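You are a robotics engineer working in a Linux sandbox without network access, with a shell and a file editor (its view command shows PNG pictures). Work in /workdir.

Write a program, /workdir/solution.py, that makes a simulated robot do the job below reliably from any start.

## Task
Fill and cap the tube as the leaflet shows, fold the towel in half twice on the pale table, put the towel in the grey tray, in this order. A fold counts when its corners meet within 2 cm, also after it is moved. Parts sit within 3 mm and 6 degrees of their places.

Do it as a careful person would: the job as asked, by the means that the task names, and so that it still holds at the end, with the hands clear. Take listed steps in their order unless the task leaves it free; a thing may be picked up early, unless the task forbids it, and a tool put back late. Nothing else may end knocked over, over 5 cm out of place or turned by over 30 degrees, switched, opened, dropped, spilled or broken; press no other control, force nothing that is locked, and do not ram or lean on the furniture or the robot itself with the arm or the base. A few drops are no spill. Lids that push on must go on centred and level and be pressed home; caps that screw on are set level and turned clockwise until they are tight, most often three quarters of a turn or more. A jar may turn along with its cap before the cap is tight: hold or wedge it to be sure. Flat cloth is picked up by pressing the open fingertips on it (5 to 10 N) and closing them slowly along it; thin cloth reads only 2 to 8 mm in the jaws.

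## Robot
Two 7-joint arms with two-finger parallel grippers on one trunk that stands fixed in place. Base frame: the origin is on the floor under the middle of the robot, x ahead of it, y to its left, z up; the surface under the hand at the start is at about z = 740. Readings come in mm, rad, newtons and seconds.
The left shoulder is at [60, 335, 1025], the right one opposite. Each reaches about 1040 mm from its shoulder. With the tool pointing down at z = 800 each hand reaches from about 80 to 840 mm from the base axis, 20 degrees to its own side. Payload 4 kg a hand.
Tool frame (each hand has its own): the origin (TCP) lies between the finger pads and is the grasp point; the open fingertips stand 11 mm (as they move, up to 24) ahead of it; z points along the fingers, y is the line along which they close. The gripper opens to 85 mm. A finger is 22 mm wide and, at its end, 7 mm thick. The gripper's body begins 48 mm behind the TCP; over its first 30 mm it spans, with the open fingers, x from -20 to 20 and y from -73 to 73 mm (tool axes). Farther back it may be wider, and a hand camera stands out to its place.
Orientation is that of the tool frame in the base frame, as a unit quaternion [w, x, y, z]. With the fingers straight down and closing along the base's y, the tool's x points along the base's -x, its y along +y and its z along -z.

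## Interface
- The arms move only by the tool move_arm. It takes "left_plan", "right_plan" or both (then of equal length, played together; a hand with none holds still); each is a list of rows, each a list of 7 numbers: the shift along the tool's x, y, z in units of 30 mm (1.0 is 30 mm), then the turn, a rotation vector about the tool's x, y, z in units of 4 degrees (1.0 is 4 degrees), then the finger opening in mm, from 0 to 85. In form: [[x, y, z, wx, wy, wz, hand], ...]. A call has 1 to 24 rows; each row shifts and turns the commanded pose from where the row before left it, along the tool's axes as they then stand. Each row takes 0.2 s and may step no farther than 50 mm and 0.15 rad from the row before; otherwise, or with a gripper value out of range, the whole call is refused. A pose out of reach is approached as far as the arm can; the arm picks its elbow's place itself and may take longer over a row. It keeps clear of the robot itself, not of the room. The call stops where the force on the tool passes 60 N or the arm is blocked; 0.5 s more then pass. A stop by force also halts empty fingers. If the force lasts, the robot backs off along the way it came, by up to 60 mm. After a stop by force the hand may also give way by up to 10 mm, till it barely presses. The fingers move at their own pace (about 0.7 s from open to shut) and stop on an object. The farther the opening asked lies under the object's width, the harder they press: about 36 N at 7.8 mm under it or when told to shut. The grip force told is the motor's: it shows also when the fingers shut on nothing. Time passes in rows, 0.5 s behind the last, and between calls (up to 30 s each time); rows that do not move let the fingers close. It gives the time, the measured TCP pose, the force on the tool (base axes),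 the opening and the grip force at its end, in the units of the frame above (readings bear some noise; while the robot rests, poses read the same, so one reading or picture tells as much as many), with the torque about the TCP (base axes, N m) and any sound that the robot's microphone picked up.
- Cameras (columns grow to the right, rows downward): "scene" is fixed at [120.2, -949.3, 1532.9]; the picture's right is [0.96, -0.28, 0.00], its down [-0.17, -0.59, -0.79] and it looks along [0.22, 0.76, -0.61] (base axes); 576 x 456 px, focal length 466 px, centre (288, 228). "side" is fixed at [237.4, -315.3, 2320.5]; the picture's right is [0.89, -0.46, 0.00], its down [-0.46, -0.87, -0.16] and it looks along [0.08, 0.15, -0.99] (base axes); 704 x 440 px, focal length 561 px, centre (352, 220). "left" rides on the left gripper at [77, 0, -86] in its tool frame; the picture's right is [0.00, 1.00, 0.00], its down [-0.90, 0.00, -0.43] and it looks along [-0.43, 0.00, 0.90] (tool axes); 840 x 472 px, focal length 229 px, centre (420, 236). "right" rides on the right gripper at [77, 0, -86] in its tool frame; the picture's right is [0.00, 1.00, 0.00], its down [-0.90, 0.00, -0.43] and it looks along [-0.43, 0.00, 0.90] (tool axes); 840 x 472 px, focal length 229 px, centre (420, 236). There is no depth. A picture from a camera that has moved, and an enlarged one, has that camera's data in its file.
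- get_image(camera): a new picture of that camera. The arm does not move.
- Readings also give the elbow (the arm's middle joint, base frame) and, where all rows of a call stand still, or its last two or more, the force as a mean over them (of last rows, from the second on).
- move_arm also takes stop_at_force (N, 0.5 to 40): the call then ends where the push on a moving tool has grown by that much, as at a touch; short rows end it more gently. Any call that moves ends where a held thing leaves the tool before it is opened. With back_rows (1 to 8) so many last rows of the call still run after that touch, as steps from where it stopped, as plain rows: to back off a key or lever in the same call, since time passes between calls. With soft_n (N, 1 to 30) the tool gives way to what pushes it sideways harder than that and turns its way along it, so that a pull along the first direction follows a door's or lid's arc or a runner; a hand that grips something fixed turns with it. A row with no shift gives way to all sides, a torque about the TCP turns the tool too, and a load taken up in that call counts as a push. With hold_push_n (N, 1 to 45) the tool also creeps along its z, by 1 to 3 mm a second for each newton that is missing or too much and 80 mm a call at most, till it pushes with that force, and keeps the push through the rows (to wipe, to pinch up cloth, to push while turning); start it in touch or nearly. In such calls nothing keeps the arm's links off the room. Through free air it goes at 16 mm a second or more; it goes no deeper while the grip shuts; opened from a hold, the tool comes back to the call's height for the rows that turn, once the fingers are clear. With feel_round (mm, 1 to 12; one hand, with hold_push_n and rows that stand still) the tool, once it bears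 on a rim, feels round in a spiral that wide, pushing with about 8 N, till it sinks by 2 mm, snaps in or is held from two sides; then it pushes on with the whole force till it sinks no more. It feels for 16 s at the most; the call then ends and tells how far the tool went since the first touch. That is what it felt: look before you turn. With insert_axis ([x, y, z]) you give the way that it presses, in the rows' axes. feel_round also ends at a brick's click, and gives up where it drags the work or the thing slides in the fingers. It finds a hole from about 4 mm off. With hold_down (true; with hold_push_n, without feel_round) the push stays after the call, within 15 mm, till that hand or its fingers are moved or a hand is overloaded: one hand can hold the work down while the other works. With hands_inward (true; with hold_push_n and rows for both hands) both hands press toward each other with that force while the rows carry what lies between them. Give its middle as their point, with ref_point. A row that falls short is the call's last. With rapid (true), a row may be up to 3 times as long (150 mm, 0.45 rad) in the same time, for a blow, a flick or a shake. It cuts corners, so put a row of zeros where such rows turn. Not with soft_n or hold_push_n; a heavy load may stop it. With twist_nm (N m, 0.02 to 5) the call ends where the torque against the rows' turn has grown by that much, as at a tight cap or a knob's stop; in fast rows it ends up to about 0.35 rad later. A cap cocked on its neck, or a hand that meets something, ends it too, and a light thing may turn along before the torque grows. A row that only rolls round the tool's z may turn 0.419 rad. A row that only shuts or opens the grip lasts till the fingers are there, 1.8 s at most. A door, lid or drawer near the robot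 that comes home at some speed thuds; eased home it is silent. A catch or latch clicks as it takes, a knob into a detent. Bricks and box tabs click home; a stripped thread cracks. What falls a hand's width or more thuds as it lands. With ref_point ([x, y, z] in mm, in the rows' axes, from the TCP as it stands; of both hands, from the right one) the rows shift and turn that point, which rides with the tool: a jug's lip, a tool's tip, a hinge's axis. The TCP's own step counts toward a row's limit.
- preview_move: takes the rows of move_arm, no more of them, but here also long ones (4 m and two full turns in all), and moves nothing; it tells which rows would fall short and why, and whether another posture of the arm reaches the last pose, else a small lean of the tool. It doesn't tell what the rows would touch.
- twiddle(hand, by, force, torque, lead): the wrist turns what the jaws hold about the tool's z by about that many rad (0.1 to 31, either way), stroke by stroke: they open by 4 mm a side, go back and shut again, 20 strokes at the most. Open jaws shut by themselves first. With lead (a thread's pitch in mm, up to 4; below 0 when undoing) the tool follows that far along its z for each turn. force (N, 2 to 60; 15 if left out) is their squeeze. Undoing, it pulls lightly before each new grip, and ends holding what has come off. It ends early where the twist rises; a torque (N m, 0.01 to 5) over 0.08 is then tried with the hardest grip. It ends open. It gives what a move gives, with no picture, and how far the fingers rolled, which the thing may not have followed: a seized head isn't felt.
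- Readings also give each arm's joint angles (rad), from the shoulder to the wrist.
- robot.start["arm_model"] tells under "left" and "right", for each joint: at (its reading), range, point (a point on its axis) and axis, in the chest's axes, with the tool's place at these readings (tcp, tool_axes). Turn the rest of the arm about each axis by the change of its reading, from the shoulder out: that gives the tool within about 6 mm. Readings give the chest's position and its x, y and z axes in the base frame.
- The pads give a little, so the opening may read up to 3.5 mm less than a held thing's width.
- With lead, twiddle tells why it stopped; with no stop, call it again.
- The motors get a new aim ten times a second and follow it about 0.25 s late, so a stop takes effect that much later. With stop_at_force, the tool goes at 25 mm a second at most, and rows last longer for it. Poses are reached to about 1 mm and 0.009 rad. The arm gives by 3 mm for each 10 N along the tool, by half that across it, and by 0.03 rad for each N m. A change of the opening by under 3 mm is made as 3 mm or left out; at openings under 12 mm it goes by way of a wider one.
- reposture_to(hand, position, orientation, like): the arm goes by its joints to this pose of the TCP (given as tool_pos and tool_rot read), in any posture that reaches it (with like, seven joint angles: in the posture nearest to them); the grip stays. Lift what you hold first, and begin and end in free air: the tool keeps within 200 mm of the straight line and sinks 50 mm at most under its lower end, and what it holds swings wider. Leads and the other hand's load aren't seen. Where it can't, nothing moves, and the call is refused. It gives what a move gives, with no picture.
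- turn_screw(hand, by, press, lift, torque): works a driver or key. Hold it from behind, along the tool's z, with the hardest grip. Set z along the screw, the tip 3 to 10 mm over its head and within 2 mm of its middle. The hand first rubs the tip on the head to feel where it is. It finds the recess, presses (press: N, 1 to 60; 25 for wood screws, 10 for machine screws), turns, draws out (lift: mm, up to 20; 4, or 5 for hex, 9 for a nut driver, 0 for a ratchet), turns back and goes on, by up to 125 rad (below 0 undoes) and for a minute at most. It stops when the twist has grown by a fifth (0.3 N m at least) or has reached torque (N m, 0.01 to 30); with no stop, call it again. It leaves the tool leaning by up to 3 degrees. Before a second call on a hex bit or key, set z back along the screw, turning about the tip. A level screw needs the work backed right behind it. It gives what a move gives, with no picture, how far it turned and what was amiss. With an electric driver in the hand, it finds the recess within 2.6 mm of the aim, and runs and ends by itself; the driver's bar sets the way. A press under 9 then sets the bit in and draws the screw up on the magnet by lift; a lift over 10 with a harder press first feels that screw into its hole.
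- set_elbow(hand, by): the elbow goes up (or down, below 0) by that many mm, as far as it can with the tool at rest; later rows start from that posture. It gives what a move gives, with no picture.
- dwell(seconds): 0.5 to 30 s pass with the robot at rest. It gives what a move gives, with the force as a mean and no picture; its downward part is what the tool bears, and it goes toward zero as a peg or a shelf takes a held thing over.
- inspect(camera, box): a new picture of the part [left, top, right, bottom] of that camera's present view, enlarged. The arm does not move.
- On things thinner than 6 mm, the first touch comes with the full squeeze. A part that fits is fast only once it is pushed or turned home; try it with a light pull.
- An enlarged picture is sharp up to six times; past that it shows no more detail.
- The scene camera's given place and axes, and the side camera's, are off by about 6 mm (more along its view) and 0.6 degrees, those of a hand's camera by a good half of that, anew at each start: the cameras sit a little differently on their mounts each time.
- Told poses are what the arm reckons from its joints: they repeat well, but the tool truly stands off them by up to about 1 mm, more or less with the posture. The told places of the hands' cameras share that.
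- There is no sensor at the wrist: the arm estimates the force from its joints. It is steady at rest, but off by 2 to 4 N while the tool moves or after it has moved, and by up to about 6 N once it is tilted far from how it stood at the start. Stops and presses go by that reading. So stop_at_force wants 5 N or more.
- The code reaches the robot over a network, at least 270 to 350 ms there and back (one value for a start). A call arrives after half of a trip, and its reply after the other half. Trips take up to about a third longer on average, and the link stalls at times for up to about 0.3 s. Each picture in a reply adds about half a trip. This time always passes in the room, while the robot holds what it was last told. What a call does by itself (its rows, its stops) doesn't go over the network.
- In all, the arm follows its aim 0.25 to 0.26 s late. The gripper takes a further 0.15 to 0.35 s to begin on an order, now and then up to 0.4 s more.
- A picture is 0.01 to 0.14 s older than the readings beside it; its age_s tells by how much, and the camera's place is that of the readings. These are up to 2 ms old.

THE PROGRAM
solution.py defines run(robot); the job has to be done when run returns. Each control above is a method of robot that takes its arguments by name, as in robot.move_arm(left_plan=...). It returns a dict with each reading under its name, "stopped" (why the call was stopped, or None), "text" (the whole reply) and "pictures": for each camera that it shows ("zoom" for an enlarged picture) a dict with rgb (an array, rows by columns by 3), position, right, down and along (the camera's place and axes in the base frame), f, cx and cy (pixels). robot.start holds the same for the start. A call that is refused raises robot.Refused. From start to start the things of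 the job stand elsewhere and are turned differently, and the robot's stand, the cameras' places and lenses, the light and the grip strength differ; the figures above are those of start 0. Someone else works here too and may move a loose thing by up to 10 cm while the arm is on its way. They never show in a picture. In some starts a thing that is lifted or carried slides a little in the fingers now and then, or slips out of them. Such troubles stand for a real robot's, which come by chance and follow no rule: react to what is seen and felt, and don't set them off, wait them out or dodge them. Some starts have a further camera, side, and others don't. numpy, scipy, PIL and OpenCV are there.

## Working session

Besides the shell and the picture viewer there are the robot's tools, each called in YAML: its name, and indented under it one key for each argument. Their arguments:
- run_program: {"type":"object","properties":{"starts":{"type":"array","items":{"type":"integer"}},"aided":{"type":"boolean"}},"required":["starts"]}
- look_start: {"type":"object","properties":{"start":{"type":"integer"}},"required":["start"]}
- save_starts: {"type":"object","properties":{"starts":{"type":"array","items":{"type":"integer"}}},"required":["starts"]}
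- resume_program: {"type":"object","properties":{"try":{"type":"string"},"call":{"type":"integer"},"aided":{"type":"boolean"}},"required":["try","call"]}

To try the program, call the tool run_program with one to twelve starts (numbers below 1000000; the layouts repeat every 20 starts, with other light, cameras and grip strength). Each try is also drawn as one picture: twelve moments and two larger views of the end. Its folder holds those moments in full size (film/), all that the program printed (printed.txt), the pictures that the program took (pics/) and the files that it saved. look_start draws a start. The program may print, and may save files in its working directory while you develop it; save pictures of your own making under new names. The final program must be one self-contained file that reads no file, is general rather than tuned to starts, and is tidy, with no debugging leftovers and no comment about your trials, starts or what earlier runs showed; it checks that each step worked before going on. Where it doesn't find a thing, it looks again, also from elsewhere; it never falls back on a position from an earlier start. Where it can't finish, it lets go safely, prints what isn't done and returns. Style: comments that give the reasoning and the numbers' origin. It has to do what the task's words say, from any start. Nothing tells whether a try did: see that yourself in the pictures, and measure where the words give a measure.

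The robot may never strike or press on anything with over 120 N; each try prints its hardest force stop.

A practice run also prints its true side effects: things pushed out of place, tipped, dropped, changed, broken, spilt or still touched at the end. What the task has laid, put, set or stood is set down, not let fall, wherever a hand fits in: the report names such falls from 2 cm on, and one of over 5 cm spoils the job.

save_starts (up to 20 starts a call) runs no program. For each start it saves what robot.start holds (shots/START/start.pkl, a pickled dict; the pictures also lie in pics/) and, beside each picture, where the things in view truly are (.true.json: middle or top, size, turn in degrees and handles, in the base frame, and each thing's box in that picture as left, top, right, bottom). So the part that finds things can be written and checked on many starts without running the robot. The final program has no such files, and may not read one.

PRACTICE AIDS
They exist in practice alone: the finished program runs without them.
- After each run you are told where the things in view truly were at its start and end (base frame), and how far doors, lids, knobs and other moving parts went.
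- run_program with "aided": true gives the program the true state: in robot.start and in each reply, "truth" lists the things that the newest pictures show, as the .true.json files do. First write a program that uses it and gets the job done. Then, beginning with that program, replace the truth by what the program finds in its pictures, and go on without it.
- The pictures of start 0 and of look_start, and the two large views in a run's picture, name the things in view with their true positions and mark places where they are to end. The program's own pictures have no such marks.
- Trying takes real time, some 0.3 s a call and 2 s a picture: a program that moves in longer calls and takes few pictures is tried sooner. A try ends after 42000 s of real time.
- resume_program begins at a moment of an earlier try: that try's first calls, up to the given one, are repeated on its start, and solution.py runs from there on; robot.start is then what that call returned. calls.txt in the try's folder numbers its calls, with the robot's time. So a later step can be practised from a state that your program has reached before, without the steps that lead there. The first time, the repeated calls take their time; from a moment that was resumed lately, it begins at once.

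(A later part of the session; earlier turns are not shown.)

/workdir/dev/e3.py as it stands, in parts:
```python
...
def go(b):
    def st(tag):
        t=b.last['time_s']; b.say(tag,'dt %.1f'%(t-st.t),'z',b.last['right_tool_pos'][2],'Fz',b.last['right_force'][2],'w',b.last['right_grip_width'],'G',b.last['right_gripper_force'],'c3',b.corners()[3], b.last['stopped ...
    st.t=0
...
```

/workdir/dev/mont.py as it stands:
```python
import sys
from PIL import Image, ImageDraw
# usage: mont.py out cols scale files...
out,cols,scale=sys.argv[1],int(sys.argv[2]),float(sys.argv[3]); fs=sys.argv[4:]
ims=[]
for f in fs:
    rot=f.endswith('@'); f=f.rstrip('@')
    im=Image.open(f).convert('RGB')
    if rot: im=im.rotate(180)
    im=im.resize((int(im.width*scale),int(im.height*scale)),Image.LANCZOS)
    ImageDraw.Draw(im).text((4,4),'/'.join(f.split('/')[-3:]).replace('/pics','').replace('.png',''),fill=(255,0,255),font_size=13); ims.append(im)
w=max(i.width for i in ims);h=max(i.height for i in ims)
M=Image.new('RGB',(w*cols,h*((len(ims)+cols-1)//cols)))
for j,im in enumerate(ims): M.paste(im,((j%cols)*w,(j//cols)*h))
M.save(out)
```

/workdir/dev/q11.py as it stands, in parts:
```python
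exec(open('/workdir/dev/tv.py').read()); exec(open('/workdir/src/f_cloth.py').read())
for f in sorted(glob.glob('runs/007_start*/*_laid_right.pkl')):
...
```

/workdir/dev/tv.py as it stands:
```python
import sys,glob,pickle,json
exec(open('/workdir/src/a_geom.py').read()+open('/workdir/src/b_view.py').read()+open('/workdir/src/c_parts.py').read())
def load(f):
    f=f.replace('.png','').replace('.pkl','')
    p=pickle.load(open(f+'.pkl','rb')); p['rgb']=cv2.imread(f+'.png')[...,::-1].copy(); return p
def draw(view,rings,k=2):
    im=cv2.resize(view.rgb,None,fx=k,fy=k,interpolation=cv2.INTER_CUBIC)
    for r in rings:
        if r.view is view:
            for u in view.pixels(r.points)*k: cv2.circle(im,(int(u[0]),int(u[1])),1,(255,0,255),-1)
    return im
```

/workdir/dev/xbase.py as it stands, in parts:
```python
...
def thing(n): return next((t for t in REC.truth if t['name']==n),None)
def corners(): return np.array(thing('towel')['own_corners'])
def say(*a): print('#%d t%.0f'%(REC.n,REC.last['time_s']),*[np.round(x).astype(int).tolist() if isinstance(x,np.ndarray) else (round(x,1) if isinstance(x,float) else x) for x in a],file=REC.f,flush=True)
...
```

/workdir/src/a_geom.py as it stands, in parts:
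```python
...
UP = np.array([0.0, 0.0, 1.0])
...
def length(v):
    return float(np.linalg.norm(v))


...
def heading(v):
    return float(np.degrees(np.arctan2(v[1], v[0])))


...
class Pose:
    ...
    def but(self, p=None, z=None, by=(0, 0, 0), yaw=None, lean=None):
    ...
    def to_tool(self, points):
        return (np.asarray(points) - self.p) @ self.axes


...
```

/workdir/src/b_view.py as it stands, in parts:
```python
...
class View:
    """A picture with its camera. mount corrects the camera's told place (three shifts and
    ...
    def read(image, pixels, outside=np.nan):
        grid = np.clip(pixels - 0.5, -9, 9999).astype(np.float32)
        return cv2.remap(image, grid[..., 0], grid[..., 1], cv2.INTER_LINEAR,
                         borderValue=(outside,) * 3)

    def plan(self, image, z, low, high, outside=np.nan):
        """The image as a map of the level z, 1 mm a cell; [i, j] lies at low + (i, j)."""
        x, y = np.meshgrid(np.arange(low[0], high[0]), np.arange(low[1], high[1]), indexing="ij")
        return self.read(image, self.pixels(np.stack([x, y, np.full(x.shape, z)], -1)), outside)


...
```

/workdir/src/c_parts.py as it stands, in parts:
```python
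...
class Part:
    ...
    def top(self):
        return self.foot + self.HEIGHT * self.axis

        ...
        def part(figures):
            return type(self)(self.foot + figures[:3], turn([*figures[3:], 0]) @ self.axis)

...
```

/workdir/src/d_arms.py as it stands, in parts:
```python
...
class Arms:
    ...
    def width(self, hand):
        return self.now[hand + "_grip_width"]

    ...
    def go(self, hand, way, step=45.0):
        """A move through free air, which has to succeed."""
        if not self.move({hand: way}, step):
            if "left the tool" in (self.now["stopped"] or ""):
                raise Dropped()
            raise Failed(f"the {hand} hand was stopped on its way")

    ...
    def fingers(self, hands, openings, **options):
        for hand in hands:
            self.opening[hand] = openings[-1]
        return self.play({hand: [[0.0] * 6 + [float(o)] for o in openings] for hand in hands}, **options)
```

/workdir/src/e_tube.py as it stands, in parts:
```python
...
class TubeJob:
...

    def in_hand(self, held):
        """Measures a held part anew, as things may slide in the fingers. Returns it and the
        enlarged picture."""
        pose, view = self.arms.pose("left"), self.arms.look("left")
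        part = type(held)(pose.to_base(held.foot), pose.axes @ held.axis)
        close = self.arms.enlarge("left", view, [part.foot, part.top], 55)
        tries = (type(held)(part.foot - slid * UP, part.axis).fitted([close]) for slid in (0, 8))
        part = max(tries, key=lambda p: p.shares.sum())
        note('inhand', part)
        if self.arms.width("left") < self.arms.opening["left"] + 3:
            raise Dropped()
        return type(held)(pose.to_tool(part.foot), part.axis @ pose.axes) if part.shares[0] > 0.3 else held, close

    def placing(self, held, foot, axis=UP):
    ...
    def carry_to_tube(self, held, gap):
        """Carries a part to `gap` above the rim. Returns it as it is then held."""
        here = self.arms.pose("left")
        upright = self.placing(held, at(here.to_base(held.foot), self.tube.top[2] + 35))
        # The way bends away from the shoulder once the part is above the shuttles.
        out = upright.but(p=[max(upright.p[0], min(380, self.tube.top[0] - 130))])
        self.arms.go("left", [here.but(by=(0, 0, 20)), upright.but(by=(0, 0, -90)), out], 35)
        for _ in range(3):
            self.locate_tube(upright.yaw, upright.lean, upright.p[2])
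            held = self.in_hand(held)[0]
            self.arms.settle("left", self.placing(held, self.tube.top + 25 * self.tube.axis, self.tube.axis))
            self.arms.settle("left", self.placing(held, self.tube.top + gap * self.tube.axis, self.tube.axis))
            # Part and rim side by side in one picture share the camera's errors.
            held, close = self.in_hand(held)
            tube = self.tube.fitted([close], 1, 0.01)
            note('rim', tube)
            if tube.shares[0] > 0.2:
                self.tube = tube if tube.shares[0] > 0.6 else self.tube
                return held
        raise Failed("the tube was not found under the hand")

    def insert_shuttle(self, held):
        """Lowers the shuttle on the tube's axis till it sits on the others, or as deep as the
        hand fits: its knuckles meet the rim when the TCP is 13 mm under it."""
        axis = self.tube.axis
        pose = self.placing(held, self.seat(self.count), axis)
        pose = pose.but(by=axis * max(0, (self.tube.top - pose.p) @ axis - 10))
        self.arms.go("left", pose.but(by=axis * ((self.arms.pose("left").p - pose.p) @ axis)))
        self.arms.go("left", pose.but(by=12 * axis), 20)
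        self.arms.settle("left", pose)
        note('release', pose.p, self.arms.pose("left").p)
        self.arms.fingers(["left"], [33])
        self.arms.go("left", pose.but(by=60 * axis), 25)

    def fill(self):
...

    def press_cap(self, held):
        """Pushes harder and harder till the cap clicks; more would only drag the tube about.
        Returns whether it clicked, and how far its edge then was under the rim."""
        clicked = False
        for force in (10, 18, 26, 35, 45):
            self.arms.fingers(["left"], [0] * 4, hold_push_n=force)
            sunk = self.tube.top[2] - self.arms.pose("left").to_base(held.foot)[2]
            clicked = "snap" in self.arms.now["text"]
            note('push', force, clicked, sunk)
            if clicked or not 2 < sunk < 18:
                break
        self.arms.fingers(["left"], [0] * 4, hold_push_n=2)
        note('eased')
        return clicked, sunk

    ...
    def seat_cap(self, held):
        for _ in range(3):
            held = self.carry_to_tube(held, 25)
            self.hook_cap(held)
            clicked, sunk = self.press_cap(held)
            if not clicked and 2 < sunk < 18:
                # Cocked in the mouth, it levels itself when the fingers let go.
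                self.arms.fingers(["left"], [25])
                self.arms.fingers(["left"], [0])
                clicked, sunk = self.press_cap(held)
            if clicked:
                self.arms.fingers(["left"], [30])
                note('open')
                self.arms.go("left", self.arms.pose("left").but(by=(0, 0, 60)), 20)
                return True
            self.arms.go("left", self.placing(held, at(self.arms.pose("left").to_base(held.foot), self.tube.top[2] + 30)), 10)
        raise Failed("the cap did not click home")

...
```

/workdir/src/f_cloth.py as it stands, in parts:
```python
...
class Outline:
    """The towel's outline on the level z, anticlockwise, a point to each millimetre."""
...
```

View /workdir/view/m.png

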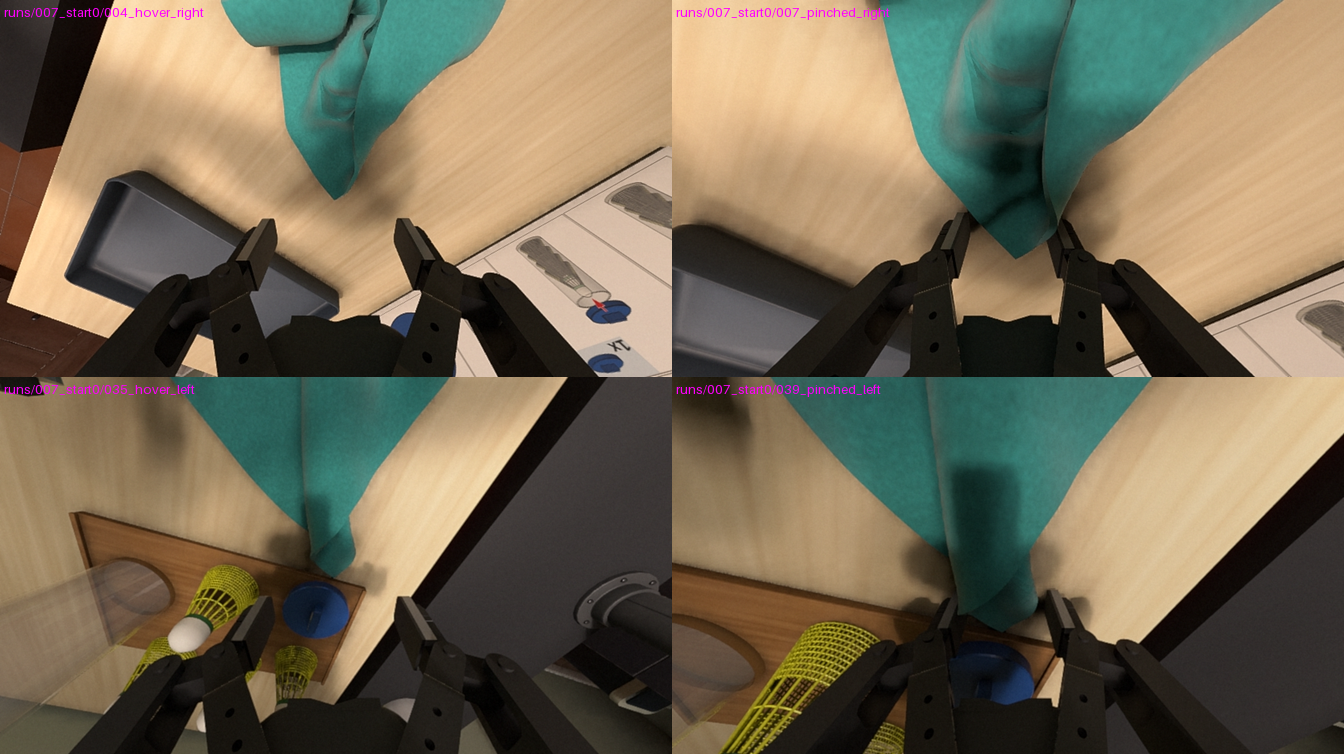

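```bash
cd /workdir/runs/014_start4; python3 - <<'E'
from PIL import Image,ImageDraw
import glob
fs=['052_leftz','054_leftz','055_scenez','085_leftz','087_leftz','088_scenez','107_leftz','109_leftz','110_scenez','118_leftz','120_leftz','121_scenez']
fs=[f+'.png' for f in fs]+[sorted(glob.glob('*_left.png'))[-1],sorted(glob.glob('../014_start7/*_left.png'))[-1],sorted(glob.glob('../014_start16/*_left.png'))[-1]]
M=Image.new('RGB',(1500,300*4))
for j,f in enumerate(fs):
    im=Image.open(f).convert('RGB')
    if j>=12: im=im.crop((220,0,620,320))
    im=im.resize((375,300)); ImageDraw.Draw(im).text((4,4),f,fill=(255,0,255)); M.paste(im,((j//3%4)*375,(j%3)*300) if j<12 else ((j-12)*375,900))
M.save('../../view/m.png')
E
```

```text
(no output)
```

View /workdir/view/m.png

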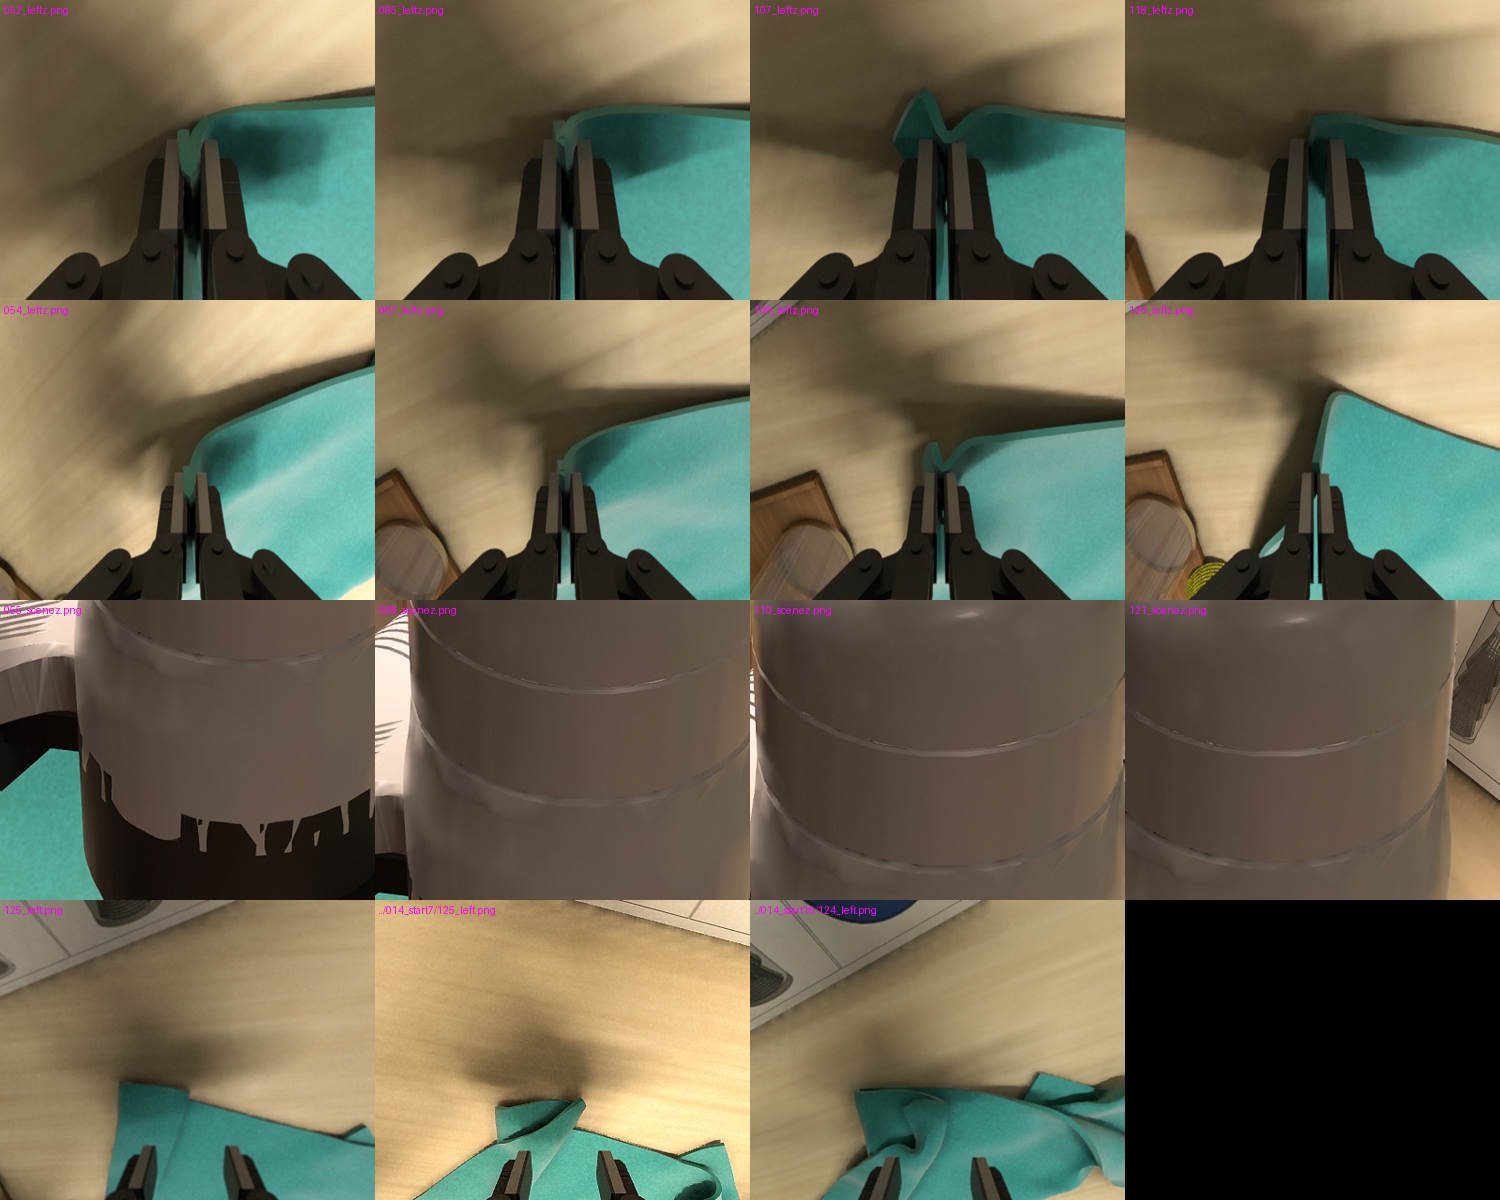

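```bash
cd /workdir
for s in 1 2; do echo == $s; tail -32 runs/014_start$s/log.txt | grep -v "File\|\^\|~" | cut -c1-230; done; python3 - <<'E'
import json,glob,numpy as np
for s in range(20):
    T={}
    for f in glob.glob(f'shots/{s}/pics/*.true.json'):
        for t in json.load(open(f))['things']: T.setdefault(t['name'],{}).update(t)
    L=T.get('tube leaflet'); tr=T['grey tray']; b=T['shuttle board']; tu=T['clear tube']
    a=np.radians(L['yaw']); u=np.array([np.cos(a),np.sin(a)]); n=np.array([-u[1],u[0]]); c=np.array(L['centre'][:2])-n*L['size'][1]/2
    print(s,'edge',int(T['pale table']['top'][0]-415),'leaf',(c-u*210).round(),(c+u*210).round(),'tube',tu['centre'][:2],'board',b['centre'][:2],b['yaw'],'tray',tr['top'][:2],tr['yaw'])
E
```

```text
== 1
#40 t69 tube [477.5 166.6 837.5] t0.0 seen[1. 0.] ERR [-1.5 -1.4  0.5] t0
#40 t69 count 0 [1.7 1.4 1.2 1.  1.4]
#42 t69 inhand [559.2 214.5 999.4] t2.8 seen[1. 1.] ERR [ 0.2 -0.5 -0.6] t1
#49 t78 inhand [479.3 166.6 973.5] t1.1 seen[1. 1.] ERR [ 1.3 -0.4 -1.5] t2
#49 t78 rim [477.5 166.8 837.5] t0.0 seen[1. 0.] ERR [-1.5 -1.2  0.5] t0
#53 t84 release [471.5 164.1 917. ] [471.6 163.6 917.2]
#55 t87 inserted 1 tcp[470.5, 163.7, 976.7] F[-2.3, 0.8, -0.5] w29.5 tube[478 168 897] t0 pr[  0   0 854] t0
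#59 t98 shuttle [419.6 271.1 792.1] t13.1 seen[0.9 0.9] ERR [-2.4 -0.9 -6.9] t10
#62 t101 shuttle [422.1 270.3 789.9] t7.8 seen[1.  0.8] ERR [-2.9 -0.7 -7.1] t5
#62 t101 grasp [417.  271.8 828.9] 164.9 [ 2.6 -0.9] 15.9 0.0
   #63 stops so far: 1, the hardest at 87 N / stopped in row 2 (left hand): the force on the tool passed its limit at 87 N (the readings are from after the stop); the commanded pose is now the measured one
Traceback (most recent call last):
<run_path>.Failed: the left hand was stopped on its way
== 2
#198 t303 count 4 [1.7 1.1 1.1 1.4 3. ]
#200 t303 inhand [493.1 233.6 973.1] t4.9 seen[0.8 0.8] ERR [1.1 0.6 0.1] t4
#206 t311 inhand [494.3 160.3 966.8] t4.6 seen[0.8 1. ] ERR [0.3 2.3 1.8] t1
#206 t311 rim [492.4 161.7 837.6] t0.0 seen[0.4 0.4] ERR [-1.6  2.7  0.6] t0
#210 t320 levelled tcp[494.3, 158.6, 963.0] F[-1.5, -2.6, 6.3] w10.0 tube[494 158 837] t0 pu[  0  -2 938] t4
#211 t321 push 10 False 1.3 tcp[494.3, 158.6, 962.9] F[-1.9, -2.5, 9.4] w10.0 tube[494 158 837] t0 pu[  0  -2 937] t4
#212 t323 eased tcp[493.5, 157.8, 963.2] F[-0.8, -2.7, 1.8] w10.0 tube[493 158 838] t0 pu[  1  -2 938] t4
   #214 stops so far: 1, the hardest at 80 N / stopped in row 5 (left hand): the force on the tool passed its limit at 80 N (the readings are from after the stop); the commanded pose is now the measured one
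Traceback (most recent call last):
<run_path>.Failed: the left hand was stopped on its way
0 edge 200 leaf [643.  29.] [ 650. -391.] tube [503.0, 201.0] board [398.0, 213.0] -85.0 tray [419.0, -487.0] 91.0Traceback (most recent call last):
  File "<stdin>", line 7, in <module>
TypeError: 'NoneType' object is not subscriptable
```

```bash
cd /workdir && head -22 runs/014_start1/log.txt | cut -c1-200; grep -n "tube\b\|rim\|push\|cap\|LOST\|stood\|righting\|inserted" runs/014_start2/log.txt | cut -c1-200 | tail -22 | head -14; grep "rim\|push\|LOST\|stood\|righting\|inserted\|fallen" runs/014_start5/log.txt runs/014_start18/log.txt -h | cut -c1-160; python3 dev/mont.py view/m.png 3 0.6 runs/014_start1/0{33,36,38,58,61}_left*.png runs/014_start2/20[56]_left*.png 2>&1 | tail -1; ls runs/014_start1/*.png | xargs -n1 basename | tr '\n' ' '
```

```text
#0 t0 drop 2
#8 t13 mount [ 2.  -1.5 -2.4  0.2 -0.2 -0.2]
#11 t21 tube [469.6 105.  836.3] t12.6 seen[0.8 0.9] ERR [-0.4  0.   1.3] t12
#11 t21 count 0 [1.7 0.5 0.7 1.1 1.1]
#14 t25 tube [469.7 104.5 836.3] t12.6 seen[0.8 0.9] ERR [-0.3 -0.5  1.3] t12
#14 t25 count 0 [1.7 0.4 0.7 1.  1.3]
#18 t34 tube gripped tcp[467.7, 88.5, 912.1] F[-1.7, 0.9, 2.4] w74.8 tube[470 105 835] t12
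   #21 stopped in row 4 (left hand): the force on the tool changed by as much as was asked; the commanded pose now lies on the row's line, as far along as the tool got
#26 t44 tube [479.3 170.2 837.5] t0.0 seen[0.4 0.2] ERR [0.3 2.2 0.5] t0
#26 t44 search [479.  165.  837.5] t0.9 ERR [-0.  -3.   0.5] t0 1.1456021
#29 t47 dz -0.1
#29 t47 tube [478.9 167.2 837.5] t0.0 seen[0.8 0. ] ERR [-0.1 -0.8  0.5] t0
#29 t47 count 0 [1.7 1.  1.2 1.6 1.2]
#33 t56 shuttle [385.9 178.3 794.2] t1.2 seen[1. 1.] ERR [-2.1 -1.7  4.2] t0
#33 t56 grasp [385.2 177.8 833.5] 30.0 [9.6 5.7] 15.2 0.0
#40 t69 tube [477.5 166.6 837.5] t0.0 seen[1. 0.] ERR [-1.5 -1.4  0.5] t0
#40 t69 count 0 [1.7 1.4 1.2 1.  1.4]
#42 t69 inhand [559.2 214.5 999.4] t2.8 seen[1. 1.] ERR [ 0.2 -0.5 -0.6] t1
#49 t78 inhand [479.3 166.6 973.5] t1.1 seen[1. 1.] ERR [ 1.3 -0.4 -1.5] t2
#49 t78 rim [477.5 166.8 837.5] t0.0 seen[1. 0.] ERR [-1.5 -1.2  0.5] t0
#53 t84 release [471.5 164.1 917. ] [471.6 163.6 917.2]
#55 t87 inserted 1 tcp[470.5, 163.7, 976.7] F[-2.3, 0.8, -0.5] w29.5 tube[478 168 897] t0 pr[  0   0 854] t0
45:#113 t160 righting [327.9 264.2 748. ] 110 10.0
51:#135 t213 stood
52:#139 t219 tube [494.8 158.7 837.5] t0.0 seen[0.9 0. ] ERR [ 0.8 -0.3  0.5] t0
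56:#148 t236 LOST None tcp[327.8, 267.1, 833.1] F[0.4, -0.7, 2.3] w16.8 tube[494 159 837] t0 pr[  1  -2 847] t1 pr[  0  -2 821] t2 pr[  0  -2 794] t0 pr[-184   41  790] t0 pu[-201  -44  759] t8
57:#153 t242 tube [494.9 159.2 837.5] t0.0 seen[0.9 0. ] ERR [0.9 0.2 0.5] t0
61:#166 t262 tube [494.7 159.4 837.5] t0.0 seen[1. 0.] ERR [0.7 0.4 0.5] t0
65:#176 t272 rim [495.2 159.4 837.5] t0.0 seen[0.7 0.2] ERR [1.2 0.4 0.5] t0
67:#181 t280 inserted 4 tcp[494.2, 158.9, 978.1] F[0.6, -0.2, -1.3] w32.8 tube[494 159 837] t0 pr[  0  -1 847] t2 pr[  0  -1 821] t2 pr[  0  -1 794] t0 pr[  0  -1 873] t1
68:#184 t281 tube [495.  159.5 837.5] t0.0 seen[0.9 0. ] ERR [1.  0.5 0.5] t0
70:#187 t285 cap [294.2 116.3 761.6] t2.9 seen[1. 1.] ERR [1.2 1.3 2.6] t8 92.27703 12.4
71:#191 t291 cap [293.5 116.  761.1] t4.6 seen[1. 1.] ERR [0.5 1.  2.1] t8 91.161194 14.5
73:#198 t303 tube [494.2 158.6 837.5] t0.0 seen[1. 0.] ERR [ 0.2 -0.4  0.5] t0
77:#206 t311 rim [492.4 161.7 837.6] t0.0 seen[0.4 0.4] ERR [-1.6  2.7  0.6] t0
78:#210 t320 levelled tcp[494.3, 158.6, 963.0] F[-1.5, -2.6, 6.3] w10.0 tube[494 158 837] t0 pu[  0  -2 938] t4
#28 t46 rim [522.1 194.  837.7] t0.0 seen[0.7 0.2] ERR [-0.9 -2.   0.7] t0
#35 t56 inserted 1 tcp[524.6, 193.0, 977.5] F[-0.6, 0.0, 0.9] w33.1 tube[523 196 837] t0 pr[  1   0 794] t0
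#44 t70 LOST None tcp[553.7, 312.4, 961.3] F[-0.2, 0.0, 1.2] w50.4 tube[523 196 837] t0 pr[-173  179  790] t0 pr[-61 132 790] t0 pr[112 211 759] t104 pr[  1   0
#70 t103 rim [522.8 193.9 837.5] t0.0 seen[0.8 0. ] ERR [-0.2 -2.1  0.5] t0
#75 t111 inserted 2 tcp[524.7, 194.6, 976.7] F[0.3, -0.6, 1.3] w33.5 tube[523 196 837] t0 pr[  2   1 821] t1 pr[  2   1 794] t0
#96 t138 rim [522.4 193.9 837.5] t0.0 seen[0.8 0. ] ERR [-0.6 -2.1  0.5] t0
#101 t146 inserted 3 tcp[524.6, 196.7, 976.7] F[-0.3, 0.0, 1.5] w33.5 tube[523 196 837] t0 pr[  3   1 847] t1 pr[  2   1 821] t1 pr[  2   1 794] t0
#112 t160 fallen [634.8 403.7 759.9] t104.6 ERR [-0.2 -3.3  0.9] t104
#112 t160 righting [418.5 317.6 748. ] 80 5.7
#126 t191 fallen [417.5 304.4 767.9] t104.6 ERR [ 0.5 -7.6  0.9] t104
#136 t219 stood
#162 t256 rim [522.5 193.9 837.5] t0.0 seen[0.7 0. ] ERR [-0.5 -2.1  0.5] t0
#169 t267 inserted 4 tcp[525.0, 195.7, 978.7] F[0.9, -0.6, 1.2] w33.5 tube[523 196 837] t0 pr[  2   0 847] t2 pr[  2   1 821] t1 pr[  2   0 874] t2 pr[  2   1 7
#194 t297 rim [519.9 198.6 837.6] t0.0 seen[0.2 0.1] ERR [-3.1  2.6  0.6] t0
#199 t307 push 10 False 2.9 tcp[522.3, 191.2, 963.0] F[-0.6, 0.3, 10.1] w10.0 tube[523 196 837] t0 pu[  0  -2 937] t6
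#200 t309 push 18 False 3.7 tcp[523.1, 191.2, 962.2] F[-2.5, -0.5, 18.7] w10.0 tube[523 196 837] t0 pu[  0  -2 936] t6
#201 t310 push 26 False 4.2 tcp[523.6, 190.9, 961.7] F[-3.4, -0.4, 27.0] w10.0 tube[524 196 837] t0 pu[  0  -2 936] t7
#202 t312 push 35 False 4.0 tcp[524.2, 191.0, 961.9] F[-4.5, -1.1, 34.9] w10.0 tube[524 196 837] t0 pu[  0  -2 936] t7
#203 t314 push 45 False 4.5 tcp[524.7, 190.9, 961.5] F[-5.5, -1.1, 44.2] w10.0 tube[525 196 837] t0 pu[  0  -2 935] t7
#207 t320 push 10 False 5.2 tcp[522.4, 191.0, 960.8] F[-1.5, -0.7, 9.7] w10.0 tube[524 196 837] t0 pu[ -1   0 933] t0
#208 t321 push 18 True 6.3 tcp[523.2, 191.4, 959.7] F[-3.1, -0.6, 16.8] w10.0 tube[524 196 837] t0 pu[  0   0 931] t0
#28 t42 rim [522.8 160.2 837.6] t0.0 seen[0.7 0.2] ERR [ 0.8 -0.8  0.6] t0
#35 t52 inserted 1 tcp[523.2, 159.8, 977.6] F[0.3, 0.2, 0.3] w33.1 tube[522 161 837] t0 pr[ -2   1 794] t0
#54 t72 rim [522.7 159.8 837.7] t0.0 seen[0.7 0.3] ERR [ 0.7 -1.2  0.7] t0
#61 t82 inserted 2 tcp[522.5, 159.8, 977.7] F[-0.6, -0.3, 1.7] w33.6 tube[522 161 837] t0 pr[ -1   0 821] t3 pr[ -1   0 794] t0
#70 t95 LOST None tcp[417.1, 300.5, 957.5] F[0.2, -0.7, 1.0] w49.9 tube[522 161 837] t0 pr[-204  102  790] t0 pr[ 26 165 764] t110 pr[ -1   0 821] t3 pr[ -1   0
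#81 t110 fallen [545.8 324.1 763.7] t110.6 ERR [-1.2 -1.9  0.7] t111
#84 t115 fallen [544.5 323.6 763.7] t110.6 ERR [-2.5 -2.4  0.7] t111
#84 t115 righting [428.5 251.  748. ] 65 -0.3
#98 t145 fallen [421.1 237.6 767.9] t104.6 ERR [-1.9 -5.4  0.9] t104
#108 t171 stood
#132 t203 rim [522.4 160.9 837.6] t0.0 seen[0.9 0.1] ERR [ 0.4 -0.1  0.6] t0
#137 t211 inserted 3 tcp[523.2, 161.2, 976.1] F[-0.1, -0.7, 2.2] w32.5 tube[522 161 837] t0 pr[  0  -2 847] t1 pr[ -1   0 821] t3 pr[ -1   0 794] t0
#157 t235 rim [522.5 160.2 837.5] t0.0 seen[0.7 0.1] ERR [ 0.5 -0.8  0.5] t0
#162 t244 inserted 4 tcp[523.1, 161.3, 975.6] F[-0.2, 0.7, 1.1] w33.6 tube[522 161 837] t0 pr[  1   0 874] t1 pr[  1  -1 847] t2 pr[ -1   0 821] t3 pr[ -1   0 7
#187 t272 rim [519.1 162.5 837.8] t0.0 seen[0.3 0.3] ERR [-2.9  1.5  0.8] t0
#192 t282 push 10 False 5.5 tcp[523.3, 156.6, 964.1] F[-0.6, -0.1, 8.3] w9.9 tube[522 160 838] t1 pu[  1  -2 934] t4
#193 t283 push 18 False 6.6 tcp[523.9, 156.9, 963.0] F[-1.8, 1.6, 17.6] w9.9 tube[523 160 838] t1 pu[  1  -2 933] t2
#194 t285 push 26 True 8.2 tcp[524.3, 157.9, 961.4] F[-1.6, 3.5, 27.6] w9.9 tube[523 160 838] t1 pu[  1  -1 932] t1
FileNotFoundError: [Errno 2] No such file or directory: 'runs/014_start1/036_left*.png'
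002_left.png 004_left.png 006_left.png 008_left.png 010_left.png 011_leftz.png 013_left.png 014_leftz.png 025_left.png 026_leftz.png 028_left.png 029_leftz.png 032_left.png 033_leftz.png 039_left.png 040_leftz.png 041_left.png 042_leftz.png 048_left.png 049_leftz.png 058_left.png 059_leftz.png 061_left.png 062_leftz.png film.png 
```

```bash
cd /workdir && for d in runs/013_start* runs/014_start{2,5,18}; do awk '/ cap /{f=1} f' $d/log.txt | grep "grasp\|inhand\| tube \[\|levelled" | sed 's/^#[0-9]* t[0-9]* //; s/seen\[[^]]*\]//; s/F\[[^]]*\] w[0-9.]*//' | cut -c1-110 | tr '\n' '|' | sed 's/  */ /g'; echo; done; python3 - <<'E'
import json,glob,numpy as np
for s in range(20):
    T={}
    for f in glob.glob(f'shots/{s}/pics/*.true.json'):
        for t in json.load(open(f))['things']: T.setdefault(t['name'],{}).update(t)
    L=T.get('tube leaflet'); tr=T['grey tray']; b=T['shuttle board']; tu=T['clear tube']; lf=''
    if L:
        a=np.radians(L['yaw']); u=np.array([np.cos(a),np.sin(a)]); n=np.array([-u[1],u[0]]); c=np.array(L['centre'][:2])-n*L['size'][1]/2; lf=((c-u*210).astype(int).tolist(),(c+u*210).astype(int).tolist())
    print(s,int(T['pale table']['top'][0]-415),'leaf',lf,'tube',tu['centre'][:2],'board',b['centre'][:2],b['yaw'],'tray',tr['top'][:2],tr['yaw'])
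E
```

```text
grasp [337.3 236.5 783.4] 100.5 [ 0. -0.] 97.2 0.0|tube [544.1 261.7 836.3] t0.0 ERR [ 0.1 -0.3 -0.7] t0|inhand [529.9 337.9 974.3] t1.8 ERR [-0.1 -0.1 -1.7] t0|inhand [544.5 262.6 965.3] t0.9 ERR [ 0.5 -0.4 -1.7] t2|levelled tcp[544.3, 261.8, 960.3] tube[544 262 838] t0 pu[ 0 0 937] t1|



grasp [354.4 219.5 785. ] 95.3 [-0. -0.] 96.5 0.0|tube [561.5 222.2 837.8] t0.0 ERR [-1.5 -0.8 0.8] t0|inhand [553.5 298.6 976. ] t2.2 ERR [-1.5 -0.4 1. ] t0|inhand [560.8 224.8 967.2] t4.9 ERR [-2.2 1.8 1.2] t2|levelled tcp[564.7, 219.2, 959.2] tube[563 223 838] t0 pu[ 1 -3 936] t4|
grasp [293.2 114.2 784.5] 91.2 [0.8 4.5] 94.6 0.0|tube [494.2 158.6 837.5] t0.0 ERR [ 0.2 -0.4 0.5] t0|inhand [493.1 233.6 973.1] t4.9 ERR [1.1 0.6 0.1] t4|inhand [494.3 160.3 966.8] t4.6 ERR [0.3 2.3 1.8] t1|levelled tcp[494.3, 158.6, 963.0] tube[494 158 837] t0 pu[ 0 -2 938] t4|
grasp [322.2 253.2 784.2] 71.4 [-0. -0.] 98.2 0.0|tube [520.9 194.5 837.5] t0.0 ERR [-2.1 -1.5 0.5] t0|inhand [543.9 266.5 972.7] t1.3 ERR [-2.1 -1.5 -0.3] t0|inhand [521. 197.2 966.8] t5.7 ERR [-2. 1.2 0.8] t1|levelled tcp[522.4, 191.1, 963.7] tube[523 196 838] t0 pu[ -1 -2 937] t5|
grasp [314. 161.9 784.4] 91.8 [ 0. -0.] 97.8 0.0|tube [522.2 159.9 837.5] t0.0 ERR [ 0.2 -1.1 0.5] t0|inhand [519.6 236.8 968. ] t1.6 ERR [-0.4 -1.2 -0. ] t0|inhand [521.8 162.9 966.2] t5.6 ERR [-0.2 1.9 1.2] t1|levelled tcp[523.1, 156.6, 965.4] tube[522 161 838] t0 pu[ 1 -2 935] t4|
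0 200 leaf ([642, 29], [650, -390]) tube [503.0, 201.0] board [398.0, 213.0] -85.0 tray [419.0, -487.0] 91.0
1 200 leaf  tube [470.0, 105.0] board [394.0, 230.0] -97.0 tray [384.0, -503.0] 90.0
2 200 leaf  tube [493.0, 159.0] board [394.0, 217.0] -95.0 tray [400.0, -482.0] -89.0
3 250 leaf  tube [545.0, 127.0] board [450.0, 217.0] -97.0 tray [427.0, -510.0] 88.0
4 200 leaf  tube [510.0, 173.0] board [416.0, 229.0] -86.0 tray [403.0, -485.0] 100.0
5 250 leaf  tube [523.0, 196.0] board [437.0, 273.0] -106.0 tray [440.0, -438.0] 97.0
6 200 leaf ([749, 155], [626, -246]) tube [522.0, 144.0] board [421.0, 198.0] -93.0 tray [380.0, -477.0] -89.0
7 250 leaf  tube [546.0, 216.0] board [446.0, 274.0] -94.0 tray [473.0, -445.0] 91.0
8 250 leaf ([727, 124], [632, -284]) tube [563.0, 223.0] board [458.0, 271.0] -89.0 tray [424.0, -439.0] 94.0
9 250 leaf  tube [529.0, 203.0] board [438.0, 274.0] -103.0 tray [475.0, -448.0] 90.0
10 200 leaf  tube [473.0, 146.0] board [375.0, 237.0] -92.0 tray [387.0, -510.0] 80.0
11 200 leaf ([601, 3], [601, -417]) tube [514.0, 175.0] board [403.0, 203.0] -79.0 tray [398.0, -515.0] -92.0
12 200 leaf ([664, 132], [606, -283]) tube [497.0, 153.0] board [400.0, 222.0] -90.0 tray [390.0, -526.0] 88.0
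13 250 leaf  tube [543.0, 262.0] board [434.0, 299.0] -83.0 tray [424.0, -471.0] 86.0
14 200 leaf ([549, 112], [629, -299]) tube [449.0, 117.0] board [368.0, 235.0] -91.0 tray [387.0, -486.0] 90.0
15 200 leaf ([623, 183], [652, -235]) tube [523.0, 136.0] board [420.0, 200.0] -90.0 tray [411.0, -484.0] -97.0
16 200 leaf ([648, 145], [685, -272]) tube [504.0, 127.0] board [403.0, 182.0] -93.0 tray [381.0, -509.0] -86.0
17 250 leaf  tube [552.0, 242.0] board [451.0, 297.0] -93.0 tray [451.0, -383.0] -84.0
18 200 leaf ([593, 127], [666, -286]) tube [522.0, 161.0] board [418.0, 211.0] -90.0 tray [401.0, -498.0] 88.0
19 200 leaf  tube [474.0, 179.0] board [374.0, 237.0] -95.0 tray [392.0, -486.0] 75.0
```

```bash
cd /workdir && python3 - <<'E'
s=open('src/e_tube.py').read()
s=s.replace('''    def in_hand(self, held):
        """Measures a held part anew, as things may slide in the fingers. Returns it and the
        enlarged picture."""''','''    def in_hand(self, held, least=0):
        """Measures a held part anew, as things may slide in the fingers; a change under `least`
        is taken for an error. Returns the part and the enlarged picture."""''')
s=s.replace('''        return type(held)(pose.to_tool(part.foot), part.axis @ pose.axes) if part.shares[0] > 0.3 else held, close
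''','''        if part.shares[0] > 0.3 and length(pose.to_tool(part.foot) - held.foot) > least:
            held = type(held)(pose.to_tool(part.foot), part.axis @ pose.axes)
        return held, close
''')
s=s.replace('''        self.arms.go("left", [here.but(by=(0, 0, 20)), upright.but(by=(0, 0, -90)), out], 35)
''','''        self.arms.go("left", [here.but(by=(0, 0, 20)), upright.but(z=max(upright.p[2] - 90, here.p[2] + 20)), out], 35)
''')
s=s.replace('''            # Part and rim side by side in one picture share the camera's errors.
            held, close = self.in_hand(held)
''','''            # Part and rim side by side in one picture share the camera's errors. The rim
            # behind the cap's edge pulls that 3 mm aside.
            held, close = self.in_hand(held, 5 if isinstance(held, Cap) else 0)
''')
s=s.replace('''        self.arms.fingers(["left"], [33])
        self.arms.go("left", pose.but(by=60 * axis), 25)
''','''        self.arms.fingers(["left"], [32])
        if self.arms.width("left") < 30.5 or length((pose.p - self.tube.top)[:2]) > 5:
            # Off the axis, the open fingers may wedge in the mouth and take the tube along.
            pose = pose.but(p=self.tube.top[:2], by=3 * UP)
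            self.arms.go("left", pose, 4)
        self.arms.go("left", pose.but(by=60 * axis), 25)
''')
s=s.replace('''    def press_cap(self, held):
        """Pushes harder and harder till the cap clicks; more would only drag the tube about.
        Returns whether it clicked, and how far its edge then was under the rim."""
        clicked = False
        for force in (10, 18, 26, 35, 45):''','''    def press_cap(self, held, forces):
        """Pushes harder and harder till the cap clicks; more would only drag the tube about.
        Returns whether it clicked, and how far its edge then was under the rim."""
        for force in forces:''')
s=s.replace('''            if clicked or not 2 < sunk < 18:
                break''','''            if clicked or not -3 < sunk < 18:
                break''')
s=s.replace('''            clicked, sunk = self.press_cap(held)
            if not clicked and 2 < sunk < 18:
                # Cocked in the mouth, it levels itself when the fingers let go.
                self.arms.fingers(["left"], [25])
                self.arms.fingers(["left"], [0])
                clicked, sunk = self.press_cap(held)
''','''            clicked, sunk = self.press_cap(held, (10, 18, 26))
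            if not clicked and -3 < sunk < 18:
                # If it is cocked in the mouth, it levels itself when the fingers let go.
                self.arms.fingers(["left"], [25])
                self.arms.fingers(["left"], [0])
                clicked, sunk = self.press_cap(held, (10, 18, 26, 35, 45))
''')
open('src/e_tube.py','w').write(s)
E
cat > dev/q12.py <<'E'
exec(open('/workdir/dev/tv.py').read()); exec(open('/workdir/src/f_cloth.py').read())
fs=sorted(glob.glob('runs/007_start*/*_tail_left.pkl'))+[sorted(glob.glob(d+'/*_left.pkl'))[0] for d in sorted(glob.glob('runs/014_start*')) if int(d.split('start')[1]) in (0,3,4,7,10,16)]
ims=[]
for f in fs:
    p=load(f); v=View(p); o=Outline(v); t=max(o.tips,key=lambda t:t.p[1]); C=np.array([t for t in p['truth'] if t['name']=='towel'][0]['own_corners']); k=np.argmin(np.linalg.norm(C[:,:2]-t.p,axis=1)); n=k^1
    R=np.array(p['state']['right_tool_pos']); h=heading(R[:2]-t.p)
    print(f[5:18],'c%d'%k,int(t.angle),t.runs,t.clean,'edges rel',[int((heading(e)-h+180)%360-180) for e in t.edges],'short nb rel',int((heading(C[n,:2]-t.p)-h+180)%360-180),int(length(C[n]-C[k])))
    im=np.nan_to_num(v.plan(v.rgb,743,(150,-450),(600,120),0)).astype(np.uint8).copy()
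    for j,c in enumerate(C): cv2.putText(im,str(j),(int(c[1]+450),int(c[0]-150)),0,0.7,(255,0,255),2)
    ims.append(cv2.resize(im[::-1,::-1],None,fx=.55,fy=.55))
while len(ims)%5: ims.append(ims[0]*0)
cv2.imwrite('view/m.png',np.vstack([np.hstack(ims[i:i+5]) for i in range(0,len(ims),5)])[...,::-1])
E
python3 dev/q12.py
```

```text
007_start0/01 c1 85 [196, 72] True edges rel [-50, 34] short nb rel -48 270
007_start1/01 c1 90 [114, 142] True edges rel [-56, 34] short nb rel 5 134
007_start3/01 c1 88 [103, 151] True edges rel [-56, 31] short nb rel 12 150
007_start4/01 c2 52 [8, 456] False edges rel [-36, 15] short nb rel 8 196
007_start6/01 c1 92 [132, 81] True edges rel [-29, 62] short nb rel -38 152
007_start7/01 c1 94 [150, 124] True edges rel [-29, 65] short nb rel 7 154
007_start8/01 c1 91 [145, 219] True edges rel [-64, 27] short nb rel -12 162
007_start9/01 c2 87 [101, 206] True edges rel [-53, 34] short nb rel 36 130
014_start0/01 c1 88 [212, 97] True edges rel [-19, 68] short nb rel 2 191
014_start10/0 c1 92 [124, 230] True edges rel [-72, 19] short nb rel -4 157
014_start16/0 c2 80 [200, 87] True edges rel [-25, 54] short nb rel 15 245
014_start3/01 c1 50 [124, 8] False edges rel [-46, 3] short nb rel -43 264
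014_start4/01 c2 85 [84, 117] True edges rel [-31, 54] short nb rel 15 211
014_start7/01 c2 77 [149, 66] True edges rel [-35, 41] short nb rel -2 243
```

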